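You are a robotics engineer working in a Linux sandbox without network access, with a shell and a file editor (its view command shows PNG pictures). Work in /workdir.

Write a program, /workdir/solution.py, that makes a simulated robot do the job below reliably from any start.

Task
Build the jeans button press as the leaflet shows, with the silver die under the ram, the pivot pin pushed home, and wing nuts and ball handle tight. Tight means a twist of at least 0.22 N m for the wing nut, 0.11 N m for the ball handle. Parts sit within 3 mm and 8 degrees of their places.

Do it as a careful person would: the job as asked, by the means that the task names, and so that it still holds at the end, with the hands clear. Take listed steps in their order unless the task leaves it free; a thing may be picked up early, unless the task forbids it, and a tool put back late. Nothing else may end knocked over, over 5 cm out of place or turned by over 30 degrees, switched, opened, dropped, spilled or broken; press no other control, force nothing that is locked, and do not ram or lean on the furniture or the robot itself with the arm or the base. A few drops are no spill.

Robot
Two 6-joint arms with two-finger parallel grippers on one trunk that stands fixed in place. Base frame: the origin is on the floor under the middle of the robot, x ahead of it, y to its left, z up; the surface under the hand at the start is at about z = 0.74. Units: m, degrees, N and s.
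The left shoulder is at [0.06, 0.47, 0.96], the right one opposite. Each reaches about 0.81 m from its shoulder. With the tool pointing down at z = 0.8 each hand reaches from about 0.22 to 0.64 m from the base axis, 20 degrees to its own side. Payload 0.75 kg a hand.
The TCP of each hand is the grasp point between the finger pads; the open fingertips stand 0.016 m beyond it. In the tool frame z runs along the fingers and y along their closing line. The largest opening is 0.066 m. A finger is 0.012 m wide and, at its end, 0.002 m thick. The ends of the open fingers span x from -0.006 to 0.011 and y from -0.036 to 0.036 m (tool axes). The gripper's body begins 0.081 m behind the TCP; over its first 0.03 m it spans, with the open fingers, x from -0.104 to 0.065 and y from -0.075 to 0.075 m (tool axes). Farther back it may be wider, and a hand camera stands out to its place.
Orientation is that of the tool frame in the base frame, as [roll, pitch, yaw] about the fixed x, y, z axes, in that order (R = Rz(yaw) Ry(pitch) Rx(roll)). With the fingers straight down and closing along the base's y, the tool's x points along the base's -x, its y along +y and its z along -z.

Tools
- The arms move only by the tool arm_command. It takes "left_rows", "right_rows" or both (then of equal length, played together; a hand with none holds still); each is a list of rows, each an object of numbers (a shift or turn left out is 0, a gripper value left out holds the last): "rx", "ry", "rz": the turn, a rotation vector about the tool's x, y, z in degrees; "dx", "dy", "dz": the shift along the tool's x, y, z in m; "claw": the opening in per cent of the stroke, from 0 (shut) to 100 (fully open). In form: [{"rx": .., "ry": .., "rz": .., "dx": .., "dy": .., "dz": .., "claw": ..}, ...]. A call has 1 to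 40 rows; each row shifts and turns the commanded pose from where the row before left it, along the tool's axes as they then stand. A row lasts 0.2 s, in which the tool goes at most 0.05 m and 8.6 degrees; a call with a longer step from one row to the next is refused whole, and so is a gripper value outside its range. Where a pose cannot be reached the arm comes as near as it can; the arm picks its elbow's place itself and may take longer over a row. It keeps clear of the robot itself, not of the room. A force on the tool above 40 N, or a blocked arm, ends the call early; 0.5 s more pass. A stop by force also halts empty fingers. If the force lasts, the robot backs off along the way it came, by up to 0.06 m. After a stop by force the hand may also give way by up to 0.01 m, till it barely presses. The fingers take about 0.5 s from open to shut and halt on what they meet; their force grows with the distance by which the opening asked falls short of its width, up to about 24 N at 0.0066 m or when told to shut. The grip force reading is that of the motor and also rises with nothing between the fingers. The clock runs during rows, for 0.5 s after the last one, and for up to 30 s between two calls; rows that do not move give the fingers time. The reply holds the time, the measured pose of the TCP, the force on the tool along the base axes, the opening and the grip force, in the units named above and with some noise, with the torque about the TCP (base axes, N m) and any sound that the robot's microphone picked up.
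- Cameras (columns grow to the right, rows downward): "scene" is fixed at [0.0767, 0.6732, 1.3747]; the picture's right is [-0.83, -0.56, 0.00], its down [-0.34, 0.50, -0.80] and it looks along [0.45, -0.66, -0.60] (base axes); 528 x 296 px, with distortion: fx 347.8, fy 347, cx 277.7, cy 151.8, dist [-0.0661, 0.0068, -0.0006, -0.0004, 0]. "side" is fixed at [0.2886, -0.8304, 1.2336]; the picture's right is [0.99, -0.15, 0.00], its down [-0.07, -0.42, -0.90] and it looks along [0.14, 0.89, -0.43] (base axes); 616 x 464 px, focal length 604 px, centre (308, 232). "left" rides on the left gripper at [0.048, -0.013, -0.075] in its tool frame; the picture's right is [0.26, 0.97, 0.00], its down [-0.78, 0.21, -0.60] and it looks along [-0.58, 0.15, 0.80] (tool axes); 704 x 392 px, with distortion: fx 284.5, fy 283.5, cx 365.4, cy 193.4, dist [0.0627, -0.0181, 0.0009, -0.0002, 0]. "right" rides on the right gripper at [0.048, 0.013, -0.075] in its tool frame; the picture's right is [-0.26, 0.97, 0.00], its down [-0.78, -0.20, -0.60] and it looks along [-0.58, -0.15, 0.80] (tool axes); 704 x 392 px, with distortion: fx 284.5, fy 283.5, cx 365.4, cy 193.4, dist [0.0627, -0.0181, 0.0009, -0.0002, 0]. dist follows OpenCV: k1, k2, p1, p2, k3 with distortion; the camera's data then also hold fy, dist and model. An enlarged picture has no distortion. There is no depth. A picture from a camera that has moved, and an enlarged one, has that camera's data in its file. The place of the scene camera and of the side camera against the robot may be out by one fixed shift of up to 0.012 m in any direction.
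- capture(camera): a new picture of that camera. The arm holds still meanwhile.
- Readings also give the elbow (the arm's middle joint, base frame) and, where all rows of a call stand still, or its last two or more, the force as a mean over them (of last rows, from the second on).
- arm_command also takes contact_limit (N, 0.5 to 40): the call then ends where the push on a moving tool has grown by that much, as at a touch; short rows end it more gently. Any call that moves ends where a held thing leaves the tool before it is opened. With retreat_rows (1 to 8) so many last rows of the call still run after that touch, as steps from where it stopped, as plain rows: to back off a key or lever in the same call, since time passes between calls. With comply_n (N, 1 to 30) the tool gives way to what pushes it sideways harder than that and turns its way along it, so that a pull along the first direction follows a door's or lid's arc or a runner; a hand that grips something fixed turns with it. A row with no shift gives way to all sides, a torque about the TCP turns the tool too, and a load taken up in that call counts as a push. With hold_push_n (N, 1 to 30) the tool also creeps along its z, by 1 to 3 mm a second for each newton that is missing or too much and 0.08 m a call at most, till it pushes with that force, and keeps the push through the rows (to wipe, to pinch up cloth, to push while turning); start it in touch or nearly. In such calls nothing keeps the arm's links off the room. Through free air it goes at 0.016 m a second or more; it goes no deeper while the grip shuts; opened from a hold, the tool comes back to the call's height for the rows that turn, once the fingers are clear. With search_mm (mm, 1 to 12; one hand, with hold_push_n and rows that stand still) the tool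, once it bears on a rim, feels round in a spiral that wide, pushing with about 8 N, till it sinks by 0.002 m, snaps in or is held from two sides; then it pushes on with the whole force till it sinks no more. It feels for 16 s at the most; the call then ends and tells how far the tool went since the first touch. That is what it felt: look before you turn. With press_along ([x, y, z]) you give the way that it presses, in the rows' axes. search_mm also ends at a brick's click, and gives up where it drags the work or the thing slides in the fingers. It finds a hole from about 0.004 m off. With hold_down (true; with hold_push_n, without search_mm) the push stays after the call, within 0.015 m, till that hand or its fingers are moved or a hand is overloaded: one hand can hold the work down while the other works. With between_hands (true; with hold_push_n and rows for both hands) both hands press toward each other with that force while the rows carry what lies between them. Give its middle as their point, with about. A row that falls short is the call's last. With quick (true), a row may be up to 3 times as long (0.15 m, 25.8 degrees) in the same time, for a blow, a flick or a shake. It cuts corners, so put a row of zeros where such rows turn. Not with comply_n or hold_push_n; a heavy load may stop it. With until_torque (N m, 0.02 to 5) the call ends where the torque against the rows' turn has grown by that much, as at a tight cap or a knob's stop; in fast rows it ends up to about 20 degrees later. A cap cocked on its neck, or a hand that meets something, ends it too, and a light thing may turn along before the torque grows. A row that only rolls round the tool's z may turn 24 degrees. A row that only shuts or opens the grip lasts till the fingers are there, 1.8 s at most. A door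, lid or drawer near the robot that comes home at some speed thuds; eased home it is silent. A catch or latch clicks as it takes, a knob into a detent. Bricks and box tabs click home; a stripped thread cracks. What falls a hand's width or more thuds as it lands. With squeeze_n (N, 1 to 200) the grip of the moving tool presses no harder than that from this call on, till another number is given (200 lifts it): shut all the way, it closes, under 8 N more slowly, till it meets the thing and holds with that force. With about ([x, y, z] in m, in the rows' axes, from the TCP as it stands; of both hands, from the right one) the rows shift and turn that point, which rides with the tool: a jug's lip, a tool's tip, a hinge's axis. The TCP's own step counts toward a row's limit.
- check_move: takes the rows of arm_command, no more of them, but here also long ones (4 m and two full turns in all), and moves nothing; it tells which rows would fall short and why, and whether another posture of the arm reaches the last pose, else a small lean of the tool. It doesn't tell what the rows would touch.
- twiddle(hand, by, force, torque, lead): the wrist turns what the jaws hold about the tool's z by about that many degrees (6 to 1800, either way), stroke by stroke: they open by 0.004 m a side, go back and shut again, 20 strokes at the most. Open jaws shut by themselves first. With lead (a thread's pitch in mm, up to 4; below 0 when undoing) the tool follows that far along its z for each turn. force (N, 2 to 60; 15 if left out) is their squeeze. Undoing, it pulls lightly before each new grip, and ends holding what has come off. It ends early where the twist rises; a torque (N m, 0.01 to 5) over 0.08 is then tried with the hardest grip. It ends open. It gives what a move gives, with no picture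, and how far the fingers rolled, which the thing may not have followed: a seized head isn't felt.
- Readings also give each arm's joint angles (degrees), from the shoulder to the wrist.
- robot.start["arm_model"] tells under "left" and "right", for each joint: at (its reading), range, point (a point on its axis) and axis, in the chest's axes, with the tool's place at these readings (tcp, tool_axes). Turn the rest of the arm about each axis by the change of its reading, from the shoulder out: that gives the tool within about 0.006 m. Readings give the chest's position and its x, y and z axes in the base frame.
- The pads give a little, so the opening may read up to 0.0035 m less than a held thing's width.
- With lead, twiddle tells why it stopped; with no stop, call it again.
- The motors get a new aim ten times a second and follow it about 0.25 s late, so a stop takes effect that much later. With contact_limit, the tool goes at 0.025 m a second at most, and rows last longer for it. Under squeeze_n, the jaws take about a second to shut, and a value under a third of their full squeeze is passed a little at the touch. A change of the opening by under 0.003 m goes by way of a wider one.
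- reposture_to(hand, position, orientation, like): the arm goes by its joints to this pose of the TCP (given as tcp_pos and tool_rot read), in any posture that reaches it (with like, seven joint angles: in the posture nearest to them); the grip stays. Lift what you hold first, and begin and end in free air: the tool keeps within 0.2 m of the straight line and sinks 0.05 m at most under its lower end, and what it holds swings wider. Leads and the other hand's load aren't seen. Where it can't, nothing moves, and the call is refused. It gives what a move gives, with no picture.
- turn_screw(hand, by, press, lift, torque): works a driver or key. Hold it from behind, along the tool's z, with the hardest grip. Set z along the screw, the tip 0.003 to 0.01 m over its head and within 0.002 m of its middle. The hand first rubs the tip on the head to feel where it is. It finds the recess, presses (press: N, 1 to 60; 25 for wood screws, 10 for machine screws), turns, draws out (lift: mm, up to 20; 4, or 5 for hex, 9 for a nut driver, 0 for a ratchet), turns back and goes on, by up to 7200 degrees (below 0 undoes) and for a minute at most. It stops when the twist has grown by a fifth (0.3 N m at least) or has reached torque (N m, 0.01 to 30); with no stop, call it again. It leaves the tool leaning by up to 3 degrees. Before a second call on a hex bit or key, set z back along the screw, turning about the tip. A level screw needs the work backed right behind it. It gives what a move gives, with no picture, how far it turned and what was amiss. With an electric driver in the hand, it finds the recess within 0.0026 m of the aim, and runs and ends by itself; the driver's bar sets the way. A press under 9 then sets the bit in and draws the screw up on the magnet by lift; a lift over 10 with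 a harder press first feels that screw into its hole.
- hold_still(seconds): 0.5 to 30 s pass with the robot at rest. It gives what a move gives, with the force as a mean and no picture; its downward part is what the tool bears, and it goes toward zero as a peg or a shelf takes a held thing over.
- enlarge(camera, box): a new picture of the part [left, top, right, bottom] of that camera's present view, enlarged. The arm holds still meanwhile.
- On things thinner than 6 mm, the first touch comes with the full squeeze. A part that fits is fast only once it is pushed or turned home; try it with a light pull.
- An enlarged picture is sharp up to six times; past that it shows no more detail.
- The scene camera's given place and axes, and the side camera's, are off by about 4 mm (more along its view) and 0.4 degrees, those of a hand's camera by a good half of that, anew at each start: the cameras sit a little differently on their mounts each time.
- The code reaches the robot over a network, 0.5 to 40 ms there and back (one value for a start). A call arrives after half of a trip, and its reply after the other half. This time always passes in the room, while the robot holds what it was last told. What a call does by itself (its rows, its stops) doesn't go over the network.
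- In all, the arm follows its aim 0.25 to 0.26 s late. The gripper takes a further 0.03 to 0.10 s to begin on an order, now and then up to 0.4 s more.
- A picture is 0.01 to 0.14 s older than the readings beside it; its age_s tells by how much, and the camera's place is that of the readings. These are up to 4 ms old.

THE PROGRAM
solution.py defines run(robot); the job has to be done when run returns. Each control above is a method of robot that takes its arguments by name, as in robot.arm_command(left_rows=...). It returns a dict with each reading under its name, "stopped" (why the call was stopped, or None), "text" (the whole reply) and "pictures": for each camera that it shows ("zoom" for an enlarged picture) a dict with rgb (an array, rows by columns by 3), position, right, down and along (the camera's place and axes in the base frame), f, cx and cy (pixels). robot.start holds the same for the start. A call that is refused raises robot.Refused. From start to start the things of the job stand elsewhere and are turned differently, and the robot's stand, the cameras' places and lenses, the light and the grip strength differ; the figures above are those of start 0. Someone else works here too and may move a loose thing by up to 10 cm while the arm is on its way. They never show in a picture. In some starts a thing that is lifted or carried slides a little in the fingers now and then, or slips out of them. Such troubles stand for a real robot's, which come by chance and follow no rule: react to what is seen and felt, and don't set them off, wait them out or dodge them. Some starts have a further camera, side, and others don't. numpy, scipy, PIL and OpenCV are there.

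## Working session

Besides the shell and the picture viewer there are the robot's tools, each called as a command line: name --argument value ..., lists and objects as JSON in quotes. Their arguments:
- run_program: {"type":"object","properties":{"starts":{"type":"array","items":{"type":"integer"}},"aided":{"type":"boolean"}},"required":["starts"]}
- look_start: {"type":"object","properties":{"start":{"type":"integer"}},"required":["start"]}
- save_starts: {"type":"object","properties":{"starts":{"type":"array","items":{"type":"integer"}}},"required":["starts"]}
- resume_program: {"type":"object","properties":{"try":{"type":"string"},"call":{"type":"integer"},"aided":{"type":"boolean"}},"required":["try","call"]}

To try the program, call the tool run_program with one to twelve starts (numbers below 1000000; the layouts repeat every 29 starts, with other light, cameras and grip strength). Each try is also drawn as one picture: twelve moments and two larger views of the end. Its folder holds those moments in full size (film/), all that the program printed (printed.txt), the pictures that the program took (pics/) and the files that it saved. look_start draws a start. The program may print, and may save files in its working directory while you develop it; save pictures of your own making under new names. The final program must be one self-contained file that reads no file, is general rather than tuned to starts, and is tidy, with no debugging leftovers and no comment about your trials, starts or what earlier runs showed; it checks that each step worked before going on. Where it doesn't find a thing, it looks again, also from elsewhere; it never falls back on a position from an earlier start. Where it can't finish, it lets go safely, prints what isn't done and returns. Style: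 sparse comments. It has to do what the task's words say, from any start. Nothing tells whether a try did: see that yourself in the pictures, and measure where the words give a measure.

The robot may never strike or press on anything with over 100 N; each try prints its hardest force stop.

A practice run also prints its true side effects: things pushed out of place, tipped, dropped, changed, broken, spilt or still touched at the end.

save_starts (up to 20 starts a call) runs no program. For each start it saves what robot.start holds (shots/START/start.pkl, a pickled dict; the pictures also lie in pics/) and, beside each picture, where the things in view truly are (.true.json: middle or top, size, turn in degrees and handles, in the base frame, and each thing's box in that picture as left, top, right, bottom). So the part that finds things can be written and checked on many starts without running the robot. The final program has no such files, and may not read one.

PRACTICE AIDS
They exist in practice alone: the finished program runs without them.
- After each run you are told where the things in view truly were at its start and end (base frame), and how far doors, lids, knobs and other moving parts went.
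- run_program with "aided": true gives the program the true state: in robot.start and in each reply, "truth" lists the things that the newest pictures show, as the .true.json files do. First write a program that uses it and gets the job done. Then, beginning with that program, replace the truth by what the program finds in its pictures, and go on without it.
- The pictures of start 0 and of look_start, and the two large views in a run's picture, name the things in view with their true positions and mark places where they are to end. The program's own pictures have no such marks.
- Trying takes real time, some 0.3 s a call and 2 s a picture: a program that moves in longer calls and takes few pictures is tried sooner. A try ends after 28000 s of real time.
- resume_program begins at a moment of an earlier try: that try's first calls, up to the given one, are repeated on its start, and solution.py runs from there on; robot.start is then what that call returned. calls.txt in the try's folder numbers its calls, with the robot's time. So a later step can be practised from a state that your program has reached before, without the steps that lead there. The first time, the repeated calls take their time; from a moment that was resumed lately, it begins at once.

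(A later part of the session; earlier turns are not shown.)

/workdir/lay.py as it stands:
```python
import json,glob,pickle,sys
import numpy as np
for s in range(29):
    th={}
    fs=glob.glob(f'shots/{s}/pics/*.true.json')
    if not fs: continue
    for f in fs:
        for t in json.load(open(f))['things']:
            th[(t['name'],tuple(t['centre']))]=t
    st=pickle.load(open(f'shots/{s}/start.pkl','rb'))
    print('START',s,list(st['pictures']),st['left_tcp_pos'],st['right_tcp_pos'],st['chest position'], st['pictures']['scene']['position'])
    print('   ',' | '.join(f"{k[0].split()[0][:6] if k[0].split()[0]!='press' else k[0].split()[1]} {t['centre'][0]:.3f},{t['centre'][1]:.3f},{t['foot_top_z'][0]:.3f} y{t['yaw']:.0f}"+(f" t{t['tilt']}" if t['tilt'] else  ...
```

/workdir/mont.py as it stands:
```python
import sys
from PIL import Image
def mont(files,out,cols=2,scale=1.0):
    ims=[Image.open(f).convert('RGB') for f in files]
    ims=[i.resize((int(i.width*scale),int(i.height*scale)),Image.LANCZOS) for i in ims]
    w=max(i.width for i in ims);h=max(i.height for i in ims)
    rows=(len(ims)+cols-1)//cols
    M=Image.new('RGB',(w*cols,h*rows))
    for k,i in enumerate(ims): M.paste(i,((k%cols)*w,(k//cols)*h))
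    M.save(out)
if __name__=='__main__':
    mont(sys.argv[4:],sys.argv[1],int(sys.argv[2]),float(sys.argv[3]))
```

```bash
cd /workdir; cut -c1-220 runs/003_start0/printed.txt | head -120; ls runs/003_start0/pics | grep png
```

```text
GO left [0.3  0.35 1.05] -> [0.3015, 0.3469, 1.0485] [-179.7, -0.4, 179.9] [3.0, -1.1, 2.2] None 2.2 [] 2.31
clock: 2.2
left_tcp_pos: [0.3015, 0.3469, 1.0485]
left_tool_rot: [-179.7, -0.4, 179.9]
left_force: [3.0, -1.1, 2.2]
left_ft_torque: [0.04, 0.02, 0.01]
left_gripper_width: 0.066
left_gripper_force: 0.0
left_joint angles: [26.7, -16.4, 0.0, 109.5, 0.4, 87.2, 26.5]
left_elbow: [0.035, 0.4819, 1.2651]
right_tcp_pos: [0.3782, -0.2474, 1.007]
right_tool_rot: [-179.7, -0.6, -179.9]
right_force: [-1.2, -0.2, 0.6]
right_ft_torque: [0.04, -0.04, -0.01]
right_gripper_width: 0.066
right_gripper_force: 0.1
right_joint angles: [34.9, 6.7, 0.0, 91.8, 0.1, 82.2, 34.7]
right_elbow: [0.1371, -0.416, 1.251]
left joints allow a turn about the tool's z of: [200.0, -150.0]
chest position: [0.0, 0.0001, 0.9599]
chest axes: [[1.0, 0.0, 0.0], [0.0, 1.0, 0.0], [0.0, 0.0, 1.0]]
GO right [ 0.45 -0.05  1.05] -> [0.4364, -0.0881, 1.0406] [-179.9, 0.0, 180.0] [-3.2, -2.7, -0.9] None 3.8 [] 1.6
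GO right [ 0.55 -0.02  1.05] -> [0.437, -0.088, 1.0406] [-179.8, 0.2, 179.9] [-0.7, -1.6, -0.7] None 4.5 [] 0.68
PIC 1.16 ['stopped', 'text', 'taken', 'pictures'] taken
PIC 0.92 ['stopped', 'text', '3.01 times; it has an f, cx and cy of its own', 'pictures'] 3.01 times; it has an f, cx and cy of its own
PIC 0.75 ['stopped', 'text', '3.03 times; it has an f, cx and cy of its own', 'pictures'] 3.03 times; it has an f, cx and cy of its own
PIC 0.81 ['stopped', 'text', '3.04 times; it has an f, cx and cy of its own', 'pictures'] 3.04 times; it has an f, cx and cy of its own
PIC 0.79 ['stopped', 'text', '3.04 times; it has an f, cx and cy of its own', 'pictures'] 3.04 times; it has an f, cx and cy of its own
right hand would fall short: row 1 (row 1: the arm is stretched; short by 0.5 m and 0.0 degrees; no clear posture reaches the last pose from here)
clock: 6.1
left_tcp_pos: [0.3012, 0.3489, 1.0477]
left_tool_rot: [-179.7, -0.5, -179.9]
left_force: [2.7, -1.2, 0.8]
left_mean force: [2.56, -1.49, 1.28]
left_ft_torque: [0.03, 0.08, 0.04]
left_gripper_width: 0.066
left_gripper_force: 0.0
left_joint angles: [26.3, -16.6, 0.0, 109.8, 0.5, 87.1, 26.3]
left_elbow: [0.034, 0.483, 1.2648]
right_tcp_pos: [0.437, -0.0879, 1.0407]
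right_tool_rot: [-179.8, 0.2, 179.9]
right_force: [-1.1, -1.7, -0.8]
right_mean force: [-1.84, -1.89, -0.61]
right_ft_torque: [0.02, -0.04, 0.03]
right_gripper_width: 0.066
right_gripper_force: 0.1
right_joint angles: [45.5, 49.5, 0.0, 14.6, -0.3, 115.9, 45.4]
right_elbow: [0.247, -0.2803, 1.11]
chest position: [0.0, 0.0001, 0.9599]
chest axes: [[1.0, 0.0, 0.0], [0.0, 1.0, 0.0], [0.0, 0.0, 1.0]]
GO right [ 0.551 -0.02   1.05 ] -> [0.437, -0.0879, 1.0407] [-179.8, 0.2, 179.9] [-1.3, -1.0, -0.5] None 6.8 [] 0.92
GO right [ 0.552 -0.02   1.05 ] -> [0.4371, -0.0879, 1.0408] [-179.8, 0.2, 179.9] [-1.3, -1.7, 0.3] None 7.5 [] 0.53
GO right [ 0.553 -0.02   1.05 ] -> [0.4371, -0.0879, 1.0408] [-179.8, 0.2, 179.9] [-1.3, -2.1, -0.5] None 8.2 [] 0.7
GO right [ 0.554 -0.02   1.05 ] -> [0.438, -0.087, 1.0406] [180.0, 0.4, 180.0] [0.7, 1.3, 0.0] None 8.9 [] 0.61
GO right [ 0.555 -0.02   1.05 ] -> [0.4381, -0.0874, 1.0375] [-179.7, 0.1, 180.0] [0.9, 0.0, 0.3] None 9.6 [] 0.52
GO right [ 0.554 -0.02   1.05 ] -> [0.4384, -0.0871, 1.0404] [179.9, 0.5, -180.0] [0.3, -0.7, -0.4] None 10.3 [] 0.68
GO right [ 0.553 -0.02   1.05 ] -> [0.4376, -0.088, 1.0398] [-179.7, 0.2, -180.0] [-2.7, -1.8, -0.7] None 11.0 [] 0.65
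GO right [ 0.552 -0.02   1.05 ] -> [0.4378, -0.0878, 1.0402] [-179.8, 0.2, -180.0] [-0.8, 0.0, 0.6] None 11.7 [] 0.52
GO right [ 0.551 -0.02   1.05 ] -> [0.4377, -0.0879, 1.0396] [-179.7, 0.1, -180.0] [0.1, 0.2, 0.1] None 12.4 [] 1.36
GO right [ 0.55 -0.02  1.05] -> [0.4375, -0.088, 1.035] [-179.3, -0.2, -180.0] [1.5, 1.9, 0.1] None 13.1 [] 0.62
GO right [ 0.549 -0.02   1.05 ] -> [0.4369, -0.087, 1.0239] [-178.4, -1.2, -179.9] [4.5, 3.7, 1.4] None 13.8 [] 0.57
GO right [ 0.548 -0.02   1.05 ] -> [0.4362, -0.0873, 1.0249] [-178.4, -1.1, -179.9] [4.4, 2.9, 1.8] None 14.5 [] 0.64
GO right [ 0.547 -0.02   1.05 ] -> [0.4351, -0.0863, 1.0249] [-178.4, -1.1, -179.9] [5.3, 5.0, 0.7] None 15.2 [] 0.74
GO right [ 0.547 -0.02   1.051] -> [0.4343, -0.0868, 1.0333] [-179.1, -0.5, -179.9] [-1.7, -2.4, -2.0] None 15.9 [] 0.73
GO right [ 0.547 -0.02   1.052] -> [0.4336, -0.0875, 1.0438] [-179.8, 0.2, -179.9] [-3.1, -4.0, -1.3] None 16.6 [] 0.67
GO right [ 0.547 -0.02   1.053] -> [0.4332, -0.0877, 1.0456] [-179.9, 0.3, -179.9] [-1.8, -2.4, -0.5] None 17.3 [] 0.64
GO right [ 0.547 -0.02   1.054] -> [0.4328, -0.088, 1.0459] [-179.7, 0.2, -179.9] [-2.0, -0.8, -0.4] None 18.2 [] 1.26
GO right [ 0.547 -0.02   1.055] -> [0.4329, -0.0877, 1.0467] [-179.9, 0.3, -179.9] [-1.6, -0.9, 0.7] None 18.9 [] 0.57
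GO right [ 0.547 -0.02   1.054] -> [0.4332, -0.0873, 1.045] [-179.7, 0.2, -179.9] [0.2, 0.2, 0.7] None 19.6 [] 0.63
GO right [ 0.547 -0.02   1.053] -> [0.4332, -0.0872, 1.0448] [-179.7, 0.2, -179.9] [-0.7, 0.2, 1.5] None 20.3 [] 0.62
GO right [ 0.547 -0.02   1.052] -> [0.4337, -0.087, 1.031] [-178.7, -0.9, -179.9] [-0.8, -1.3, -1.7] None 21.2 [] 1.07
GO right [ 0.547 -0.02   1.051] -> [0.4346, -0.086, 1.0251] [-178.4, -1.1, -179.9] [3.6, 5.6, 1.3] None 21.9 [] 0.75
GO right [ 0.547 -0.02   1.05 ] -> [0.4341, -0.0864, 1.0375] [-179.5, -0.1, -179.9] [-2.0, -1.9, -2.0] None 22.6 [] 0.65
GO right [ 0.547 -0.02   1.049] -> [0.4351, -0.0856, 1.0236] [-178.5, -1.1, -179.9] [3.3, 3.5, 1.3] None 23.3 [] 1.07
GO right [ 0.547 -0.02   1.048] -> [0.4348, -0.0859, 1.0237] [-178.4, -1.1, -179.9] [0.3, 0.6, -0.8] None 24.0 [] 0.66
GO right [ 0.547 -0.02   1.047] -> [0.4343, -0.0856, 1.0222] [-178.4, -1.1, -179.9] [5.7, 5.4, 2.1] None 24.7 [] 0.63
clock: 25.8
left_tcp_pos: [0.3003, 0.3494, 1.0481]
left_tool_rot: [-179.6, -0.3, -179.9]
left_force: [0.7, -1.5, -0.4]
left_mean force: [1.14, -0.83, -0.01]
left_ft_torque: [0.02, 0.02, -0.02]
left_gripper_width: 0.066
left_gripper_force: 0.3
left_joint angles: [26.2, -16.9, 0.0, 110.1, 0.6, 87.0, 26.3]
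left_elbow: [0.0331, 0.4829, 1.264]
right_tcp_pos: [0.4344, -0.0855, 1.0221]
right_tool_rot: [-178.4, -1.0, -179.9]
right_force: [6.6, 5.3, 2.1]
right_mean force: [5.49, 5.51, 1.94]
right_ft_torque: [-0.07, 0.1, 0.04]
right_gripper_width: 0.0
right_gripper_force: 18.5
right_joint angles: [45.9, 47.3, 0.0, 22.8, -0.3, 111.7, 45.6]
right_elbow: [0.2421, -0.2831, 1.1202]
right joints allow a turn about the tool's z of: [130.0, -220.0]
chest position: [0.0, 0.0001, 0.9599]
chest axes: [[1.0, 0.0, 0.0], [0.0, 1.0, 0.0], [0.0, 0.0, 1.0]]
PIC 1.0 ['stopped', 'text', 'taken', 'pictures'] taken
clock: 26.7
left_tcp_pos: [0.3003, 0.3494, 1.0481]
left_tool_rot: [-179.6, -0.3, -179.9]
left_force: [0.7, -0.7, 0.0]
left_mean force: [1.39, -0.59, 0.4]
left_ft_torque: [0.05, 0.0, 0.03]
left_gripper_width: 0.066
left_gripper_force: 0.1
left_joint angles: [26.2, -16.9, 0.0, 110.1, 0.6, 86.9, 26.3]
left_elbow: [0.0331, 0.4829, 1.264]
right_tcp_pos: [0.4336, -0.0863, 1.0221]
right_tool_rot: [-178.5, -1.0, -179.9]
right_force: [5.8, 5.7, 2.7]
right_mean force: [5.84, 5.95, 1.95]
right_ft_torque: [-0.09, 0.13, -0.04]
right_gripper_width: 0.02
right_gripper_force: 0.0
right_joint angles: [45.9, 46.5, 0.0, 24.3, -0.4, 111.0, 45.6]
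right_elbow: [0.2401, -0.2839, 1.1229]
right joints allow a turn about the tool's z of: [130.0, -220.0]
chest position: [0.0, 0.0001, 0.9599]
000_left.png
000_right.png
000_scene.png
000_side.png
004_right.png
005_zoom.png
006_zoom.png
007_zoom.png
008_zoom.png
042_right.png
044_right.png
045_zoom.png
046_zoom.png
047_zoom.png
048_zoom.png
049_zoom.png
```

```bash
cd /workdir; P=runs/003_start0/pics; python3 mont.py tmp/a.png 2 1.2 $P/004_right.png $P/00[5-8]_zoom.png $P/042_right.png $P/044_right.png;  python3 mont.py tmp/b.png 2 1.6 $P/04[5-9]_zoom.png
```

```text
(no output)
```

View /workdir/tmp/a.png

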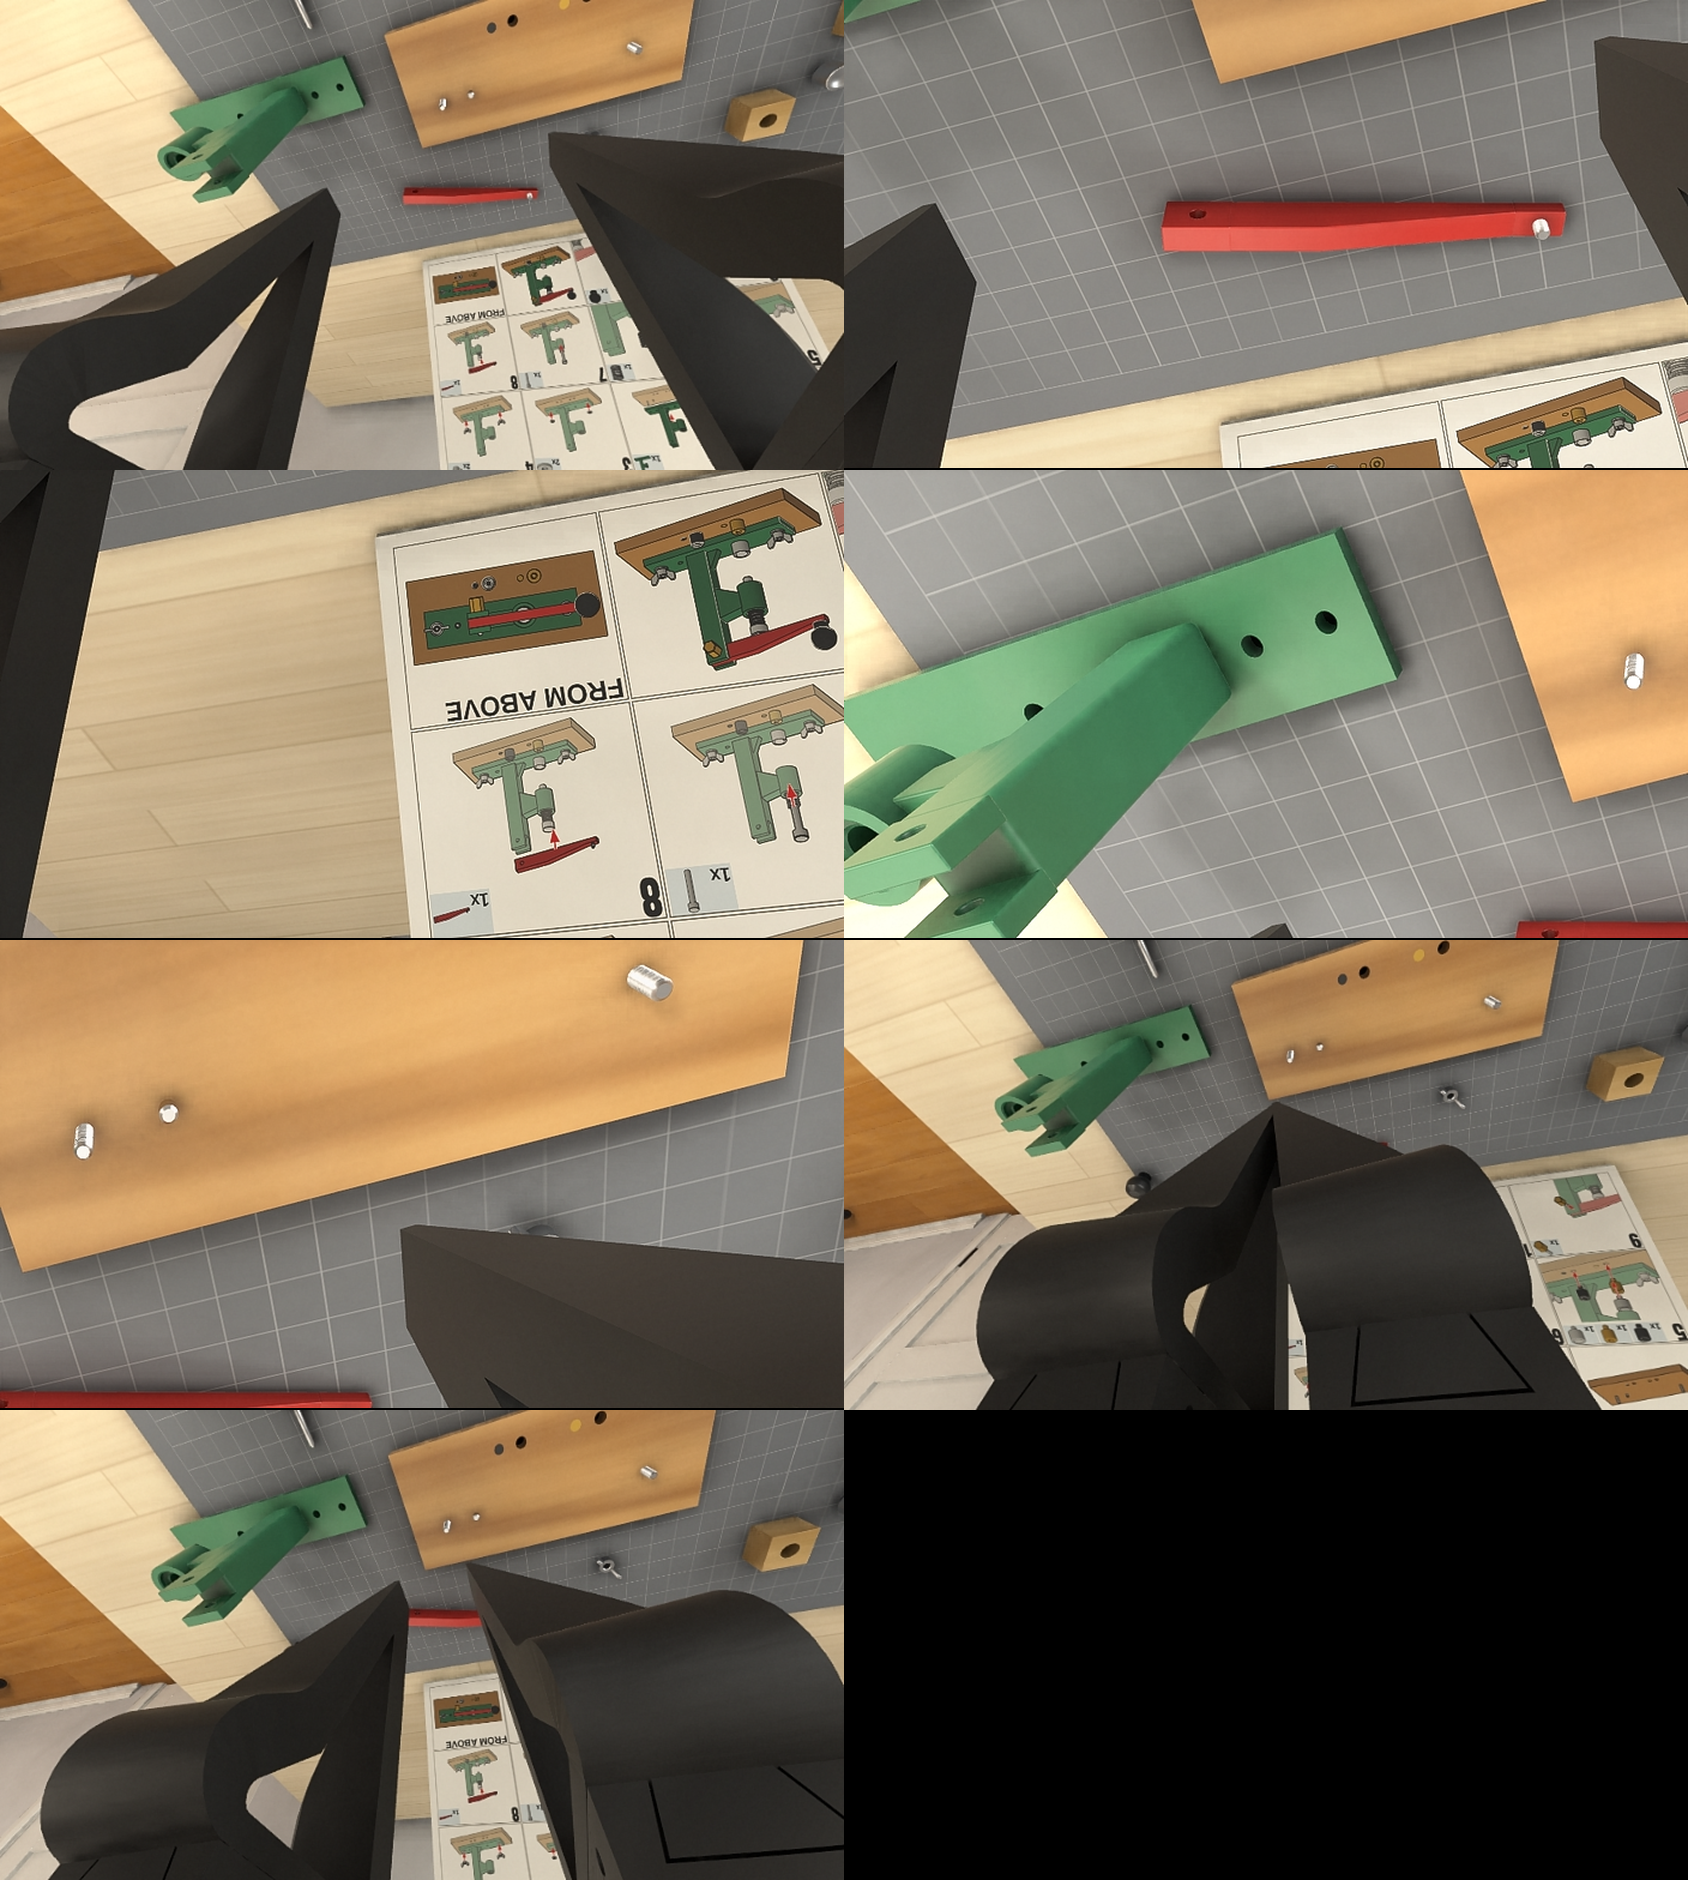

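View /workdir/tmp/b.png

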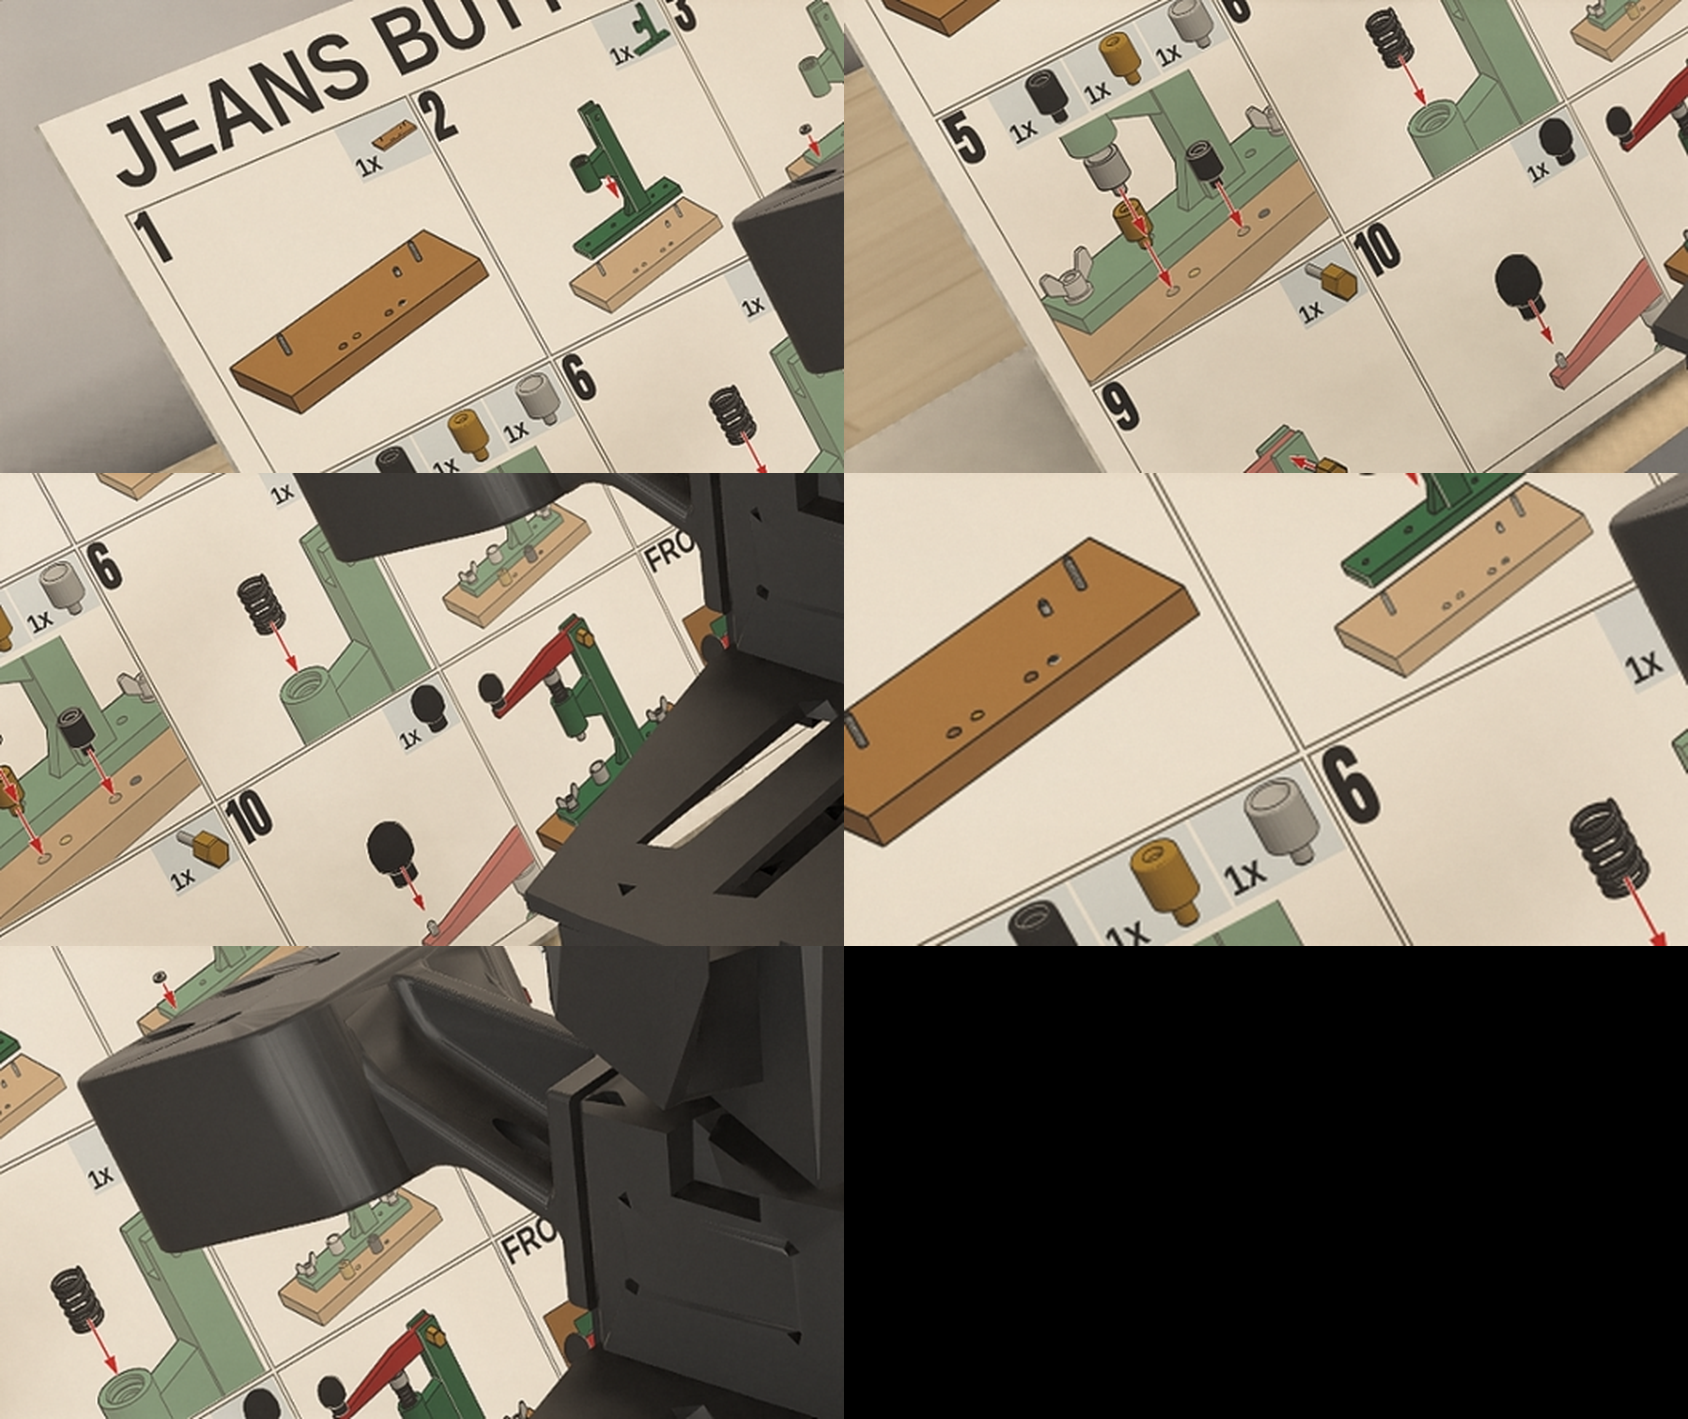

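```bash
cd /workdir; mkdir -p src exp
cat > src/kin.py <<'EOF'
import math
import numpy as np
import cv2
from scipy.spatial.transform import Rotation

UP = np.array([0.0, 0.0, 1.0])


def unit(v):
    v = np.asarray(v, float)
    return v / max(np.linalg.norm(v), 1e-12)


def rot(v):
    return cv2.Rodrigues(np.asarray(v, float))[0]


def rotvec(R):
    return Rotation.from_matrix(R).as_rotvec()


def rot_y(a):
    c, s = math.cos(a), math.sin(a)
    return np.array([[c, 0, s], [0, 1, 0], [-s, 0, c]])


def rot_z(a):
    c, s = math.cos(a), math.sin(a)
    return np.array([[c, -s, 0], [s, c, 0], [0, 0, 1]])


def pose(R=None, p=(0, 0, 0)):
    T = np.eye(4)
    if R is not None:
        T[:3, :3] = R
    T[:3, 3] = p
    return T


def inv(T):
    return pose(T[:3, :3].T, -T[:3, :3].T @ T[:3, 3])


def apply(T, P):
    return np.asarray(P, float) @ T[:3, :3].T + T[:3, 3]


def shifted(T, d):
    return pose(T[:3, :3], T[:3, 3] + np.asarray(d, float))


def wrap(a):
    return (a + math.pi) % (2 * math.pi) - math.pi


def tool_axes(yaw, tilt, roll=0.0):
    """Fingers down, leaning by tilt so that they point toward yaw."""
    return rot_z(yaw) @ rot_y(math.pi - tilt) @ rot_z(roll)


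class Chain:
    UPPER, FORE, HAND, CRANK = 0.3059, 0.300, 0.1997, math.radians(11.31)
    LOW = np.radians([-170, -100, 11.31, -170, -100, -172])
    HIGH = np.radians([170, 68.5, 172, 170, 122, 172])

    def __init__(self, shoulder):
        self.shoulder = np.asarray(shoulder, float)

    def frames(self, q):
        A = rot_z(q[0])
        elbow = self.shoulder + A @ rot_y(q[1] + self.CRANK)[:, 2] * self.UPPER
        F = A @ rot_y(q[1] + q[2])
        wrist = elbow + F[:, 2] * self.FORE
        G = F @ rot_z(q[3])
        R = G @ rot_y(q[4]) @ rot_z(q[5])
        axes = np.array([UP, A[:, 1], A[:, 1], F[:, 2], G[:, 1], R[:, 2]])
        points = np.array([self.shoulder, self.shoulder, elbow, wrist, wrist, wrist])
        return pose(R, wrist + R[:, 2] * self.HAND), axes, points

    def fk(self, q):
        return self.frames(q)[0]

    def ik(self, T, reach=0.597):
        w = T[:3, 3] - T[:3, 2] * self.HAND - self.shoulder
        d = math.sqrt(w @ w)
        if not 0.12 < d < reach:
            return None
        a, b = self.UPPER, self.FORE
        lean = math.atan2(math.hypot(w[0], w[1]), w[2])
        q1 = lean - math.acos((a * a + d * d - b * b) / (2 * a * d)) - self.CRANK
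        q2 = math.pi - math.acos((a * a + b * b - d * d) / (2 * a * b)) + self.CRANK
        q0 = math.atan2(w[1], w[0])
        M = (rot_z(q0) @ rot_y(q1 + q2)).T @ T[:3, :3]
        q4 = math.acos(max(-1.0, min(1.0, M[2, 2])))
        q = np.array([q0, q1, q2, math.atan2(M[1, 2], M[0, 2]), q4, math.atan2(M[2, 1], -M[2, 0])])
        return q if np.all(q >= self.LOW) and np.all(q <= self.HIGH) else None
EOF
cat > src/devlog.py <<'EOF'

import pickle as _pk, time as _tm, os as _os


class Logged:
    def __init__(self, robot):
        self._r = robot; self.start = robot.start; self.Refused = robot.Refused; self.log = []; self.n = 0
        self.log.append((0, 'start', {}, self._slim(robot.start)))
    def _slim(self, r):
        o = {k: v for k, v in r.items() if k != 'pictures'}
        o['pictures'] = {k: {a: b for a, b in p.items() if a != 'rgb'} for k, p in r.get('pictures', {}).items()}
        return o
    def __getattr__(self, name):
        f = getattr(self._r, name)
        def call(**kw):
            self.n += 1
            r = f(**kw)
            self.log.append((self.n, name, kw, self._slim(r)))
            return r
        return call
    def save(self):
        _pk.dump(self.log, open('log.pkl', 'wb'))
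EOF
cat > exp/basic.py <<'EOF'

D=math.radians
def read(r,h): return pose(Rotation.from_euler('xyz',r[h+'_tool_rot'],degrees=True).as_matrix(),r[h+'_tcp_pos'])
def joints(r,h):
    q=np.radians(np.delete(np.array(r[h+'_joint angles']),2))
    return q*([-1,1,1,-1,1,-1] if h=='left' else 1)
def torows(Ts):
    out=[]
    for A,B in zip(Ts[:-1],Ts[1:]):
        d=inv(A)@B; w=np.degrees(rotvec(d[:3,:3]))
        out.append(dict(dx=float(d[0,3]),dy=float(d[1,3]),dz=float(d[2,3]),rx=float(w[0]),ry=float(w[1]),rz=float(w[2])))
    return out
def line(A,B,step=0.04,ang=8):
    rv=rotvec(A[:3,:3].T@B[:3,:3])
    n=int(max(1,np.ceil(np.linalg.norm(B[:3,3]-A[:3,3])/step),np.ceil(np.degrees(np.linalg.norm(rv))/ang)))
    return [pose(A[:3,:3]@rot(rv*t),A[:3,3]+(B[:3,3]-A[:3,3])*t) for t in np.linspace(0,1,n+1)]
CH={'left':Chain([0.06,0.47,0.96]),'right':Chain([0.06,-0.47,0.96])}
class Basic:
    def __init__(s,robot):
        s.robot=robot; s.r=robot.start; s.cmd={h:read(s.r,h) for h in CH}
    def send(s,h,Ts,claw=None,still=0,**kw):
        rows=torows(Ts)+[{} for _ in range(still)]
        if claw is not None: rows[0]['claw']=claw
        for i in range(0,len(rows),40):
            s.r=s.robot.arm_command(**{h+'_rows':rows[i:i+40]},**kw)
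        s.cmd[h]=Ts[-1]
        T=read(s.r,h)
        print(s.robot.n,h,'cmd',np.round(Ts[-1][:3,3],4),'err mm',np.round((T[:3,3]-Ts[-1][:3,3])*1e3,1),'deg',np.round(np.degrees(rotvec(T[:3,:3]@Ts[-1][:3,:3].T)),1),'F',s.r[h+'_force'],'w',s.r[h+'_gripper_width'],s.r['stopped'] or '',s.r['clock'])
        return s.r
    def go(s,h,T,step=0.04,**kw): return s.send(h,line(s.cmd[h],T,step),**kw)
    def goj(s,h,T,**kw):
        a,b=CH[h].ik(s.cmd[h],0.605),CH[h].ik(T)
        if b is None: print('NO IK',T[:3,3]); return None
        for n in range(1,100):
            Ts=[CH[h].fk(a+(b-a)*t) for t in np.linspace(0,1,n+1)]
            if all(np.linalg.norm([r['dx'],r['dy'],r['dz']])<0.045 and np.linalg.norm([r['rx'],r['ry'],r['rz']])<8.3 for r in torows(Ts)): break
        return s.send(h,Ts,**kw)
    def at(s,h,p,tilt=0,roll=0,dyaw=0):
        d=np.array(p)-CH[h].shoulder
        return pose(tool_axes(math.atan2(d[1],d[0])+D(dyaw),D(tilt),D(roll)),p)
def run(robot):
    robot=Logged(robot)
    try: main(robot)
    finally: robot.save()
EOF
cat > exp/e1.py <<'EOF'
def main(robot):
    B=Basic(robot); rng=np.random.default_rng(int(robot.start['left_tcp_pos'][0]*1e4))
    h='left'
    B.goj('right',B.at('right',[0.25,-0.5,1.1]))
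    T0=B.at(h,[0.40,0.15,0.98],10); B.goj(h,T0)
    for ax in range(3):
        for d in [1]*6+[-1]*10+[1]*4:
            v=np.zeros(3);v[ax]=d*0.001
            B.go(h,shifted(B.cmd[h],v))
    for h in ('left','right'):
        sg=1 if h=='left' else -1
        n=0
        while n<24:
            p=[rng.uniform(0.3,0.56),sg*rng.uniform(-0.1,0.25),rng.uniform(0.96,1.02) if h=='right' else rng.uniform(0.87,1.0)]
            if p[1]<0.03: p[2]=max(p[2],0.97)
            T=B.at(h,p,rng.uniform(-15,40),rng.choice([0,0,50,-50,100,-100,160,-160])+rng.uniform(-10,10),rng.uniform(-30,30))
            if CH[h].ik(T,0.585) is None: continue
            c=apply(T,[0.048,0,-0.075]); a=T[:3,:3]@unit([-0.3,0,0.95]); g=c+a*(0.746-c[2])/a[2]
            if not(a[2]<-0.6 and 0.33<g[0]<0.63 and abs(g[1]+0.02)<0.27): continue
            if min(apply(T,[[-0.13,0.05,-0.1],[-0.13,-0.05,-0.1],[0.065,0.07,-0.08],[0.065,-0.07,-0.08]])[:,2])<0.94: continue
            n+=1
            B.goj(h,T,still=2); robot.capture(camera=h)
        B.goj(h,B.at(h,[0.25,sg*0.5,1.1]))
EOF
cat src/kin.py src/devlog.py exp/basic.py exp/e1.py > solution.py
```

```text
(no output)
```

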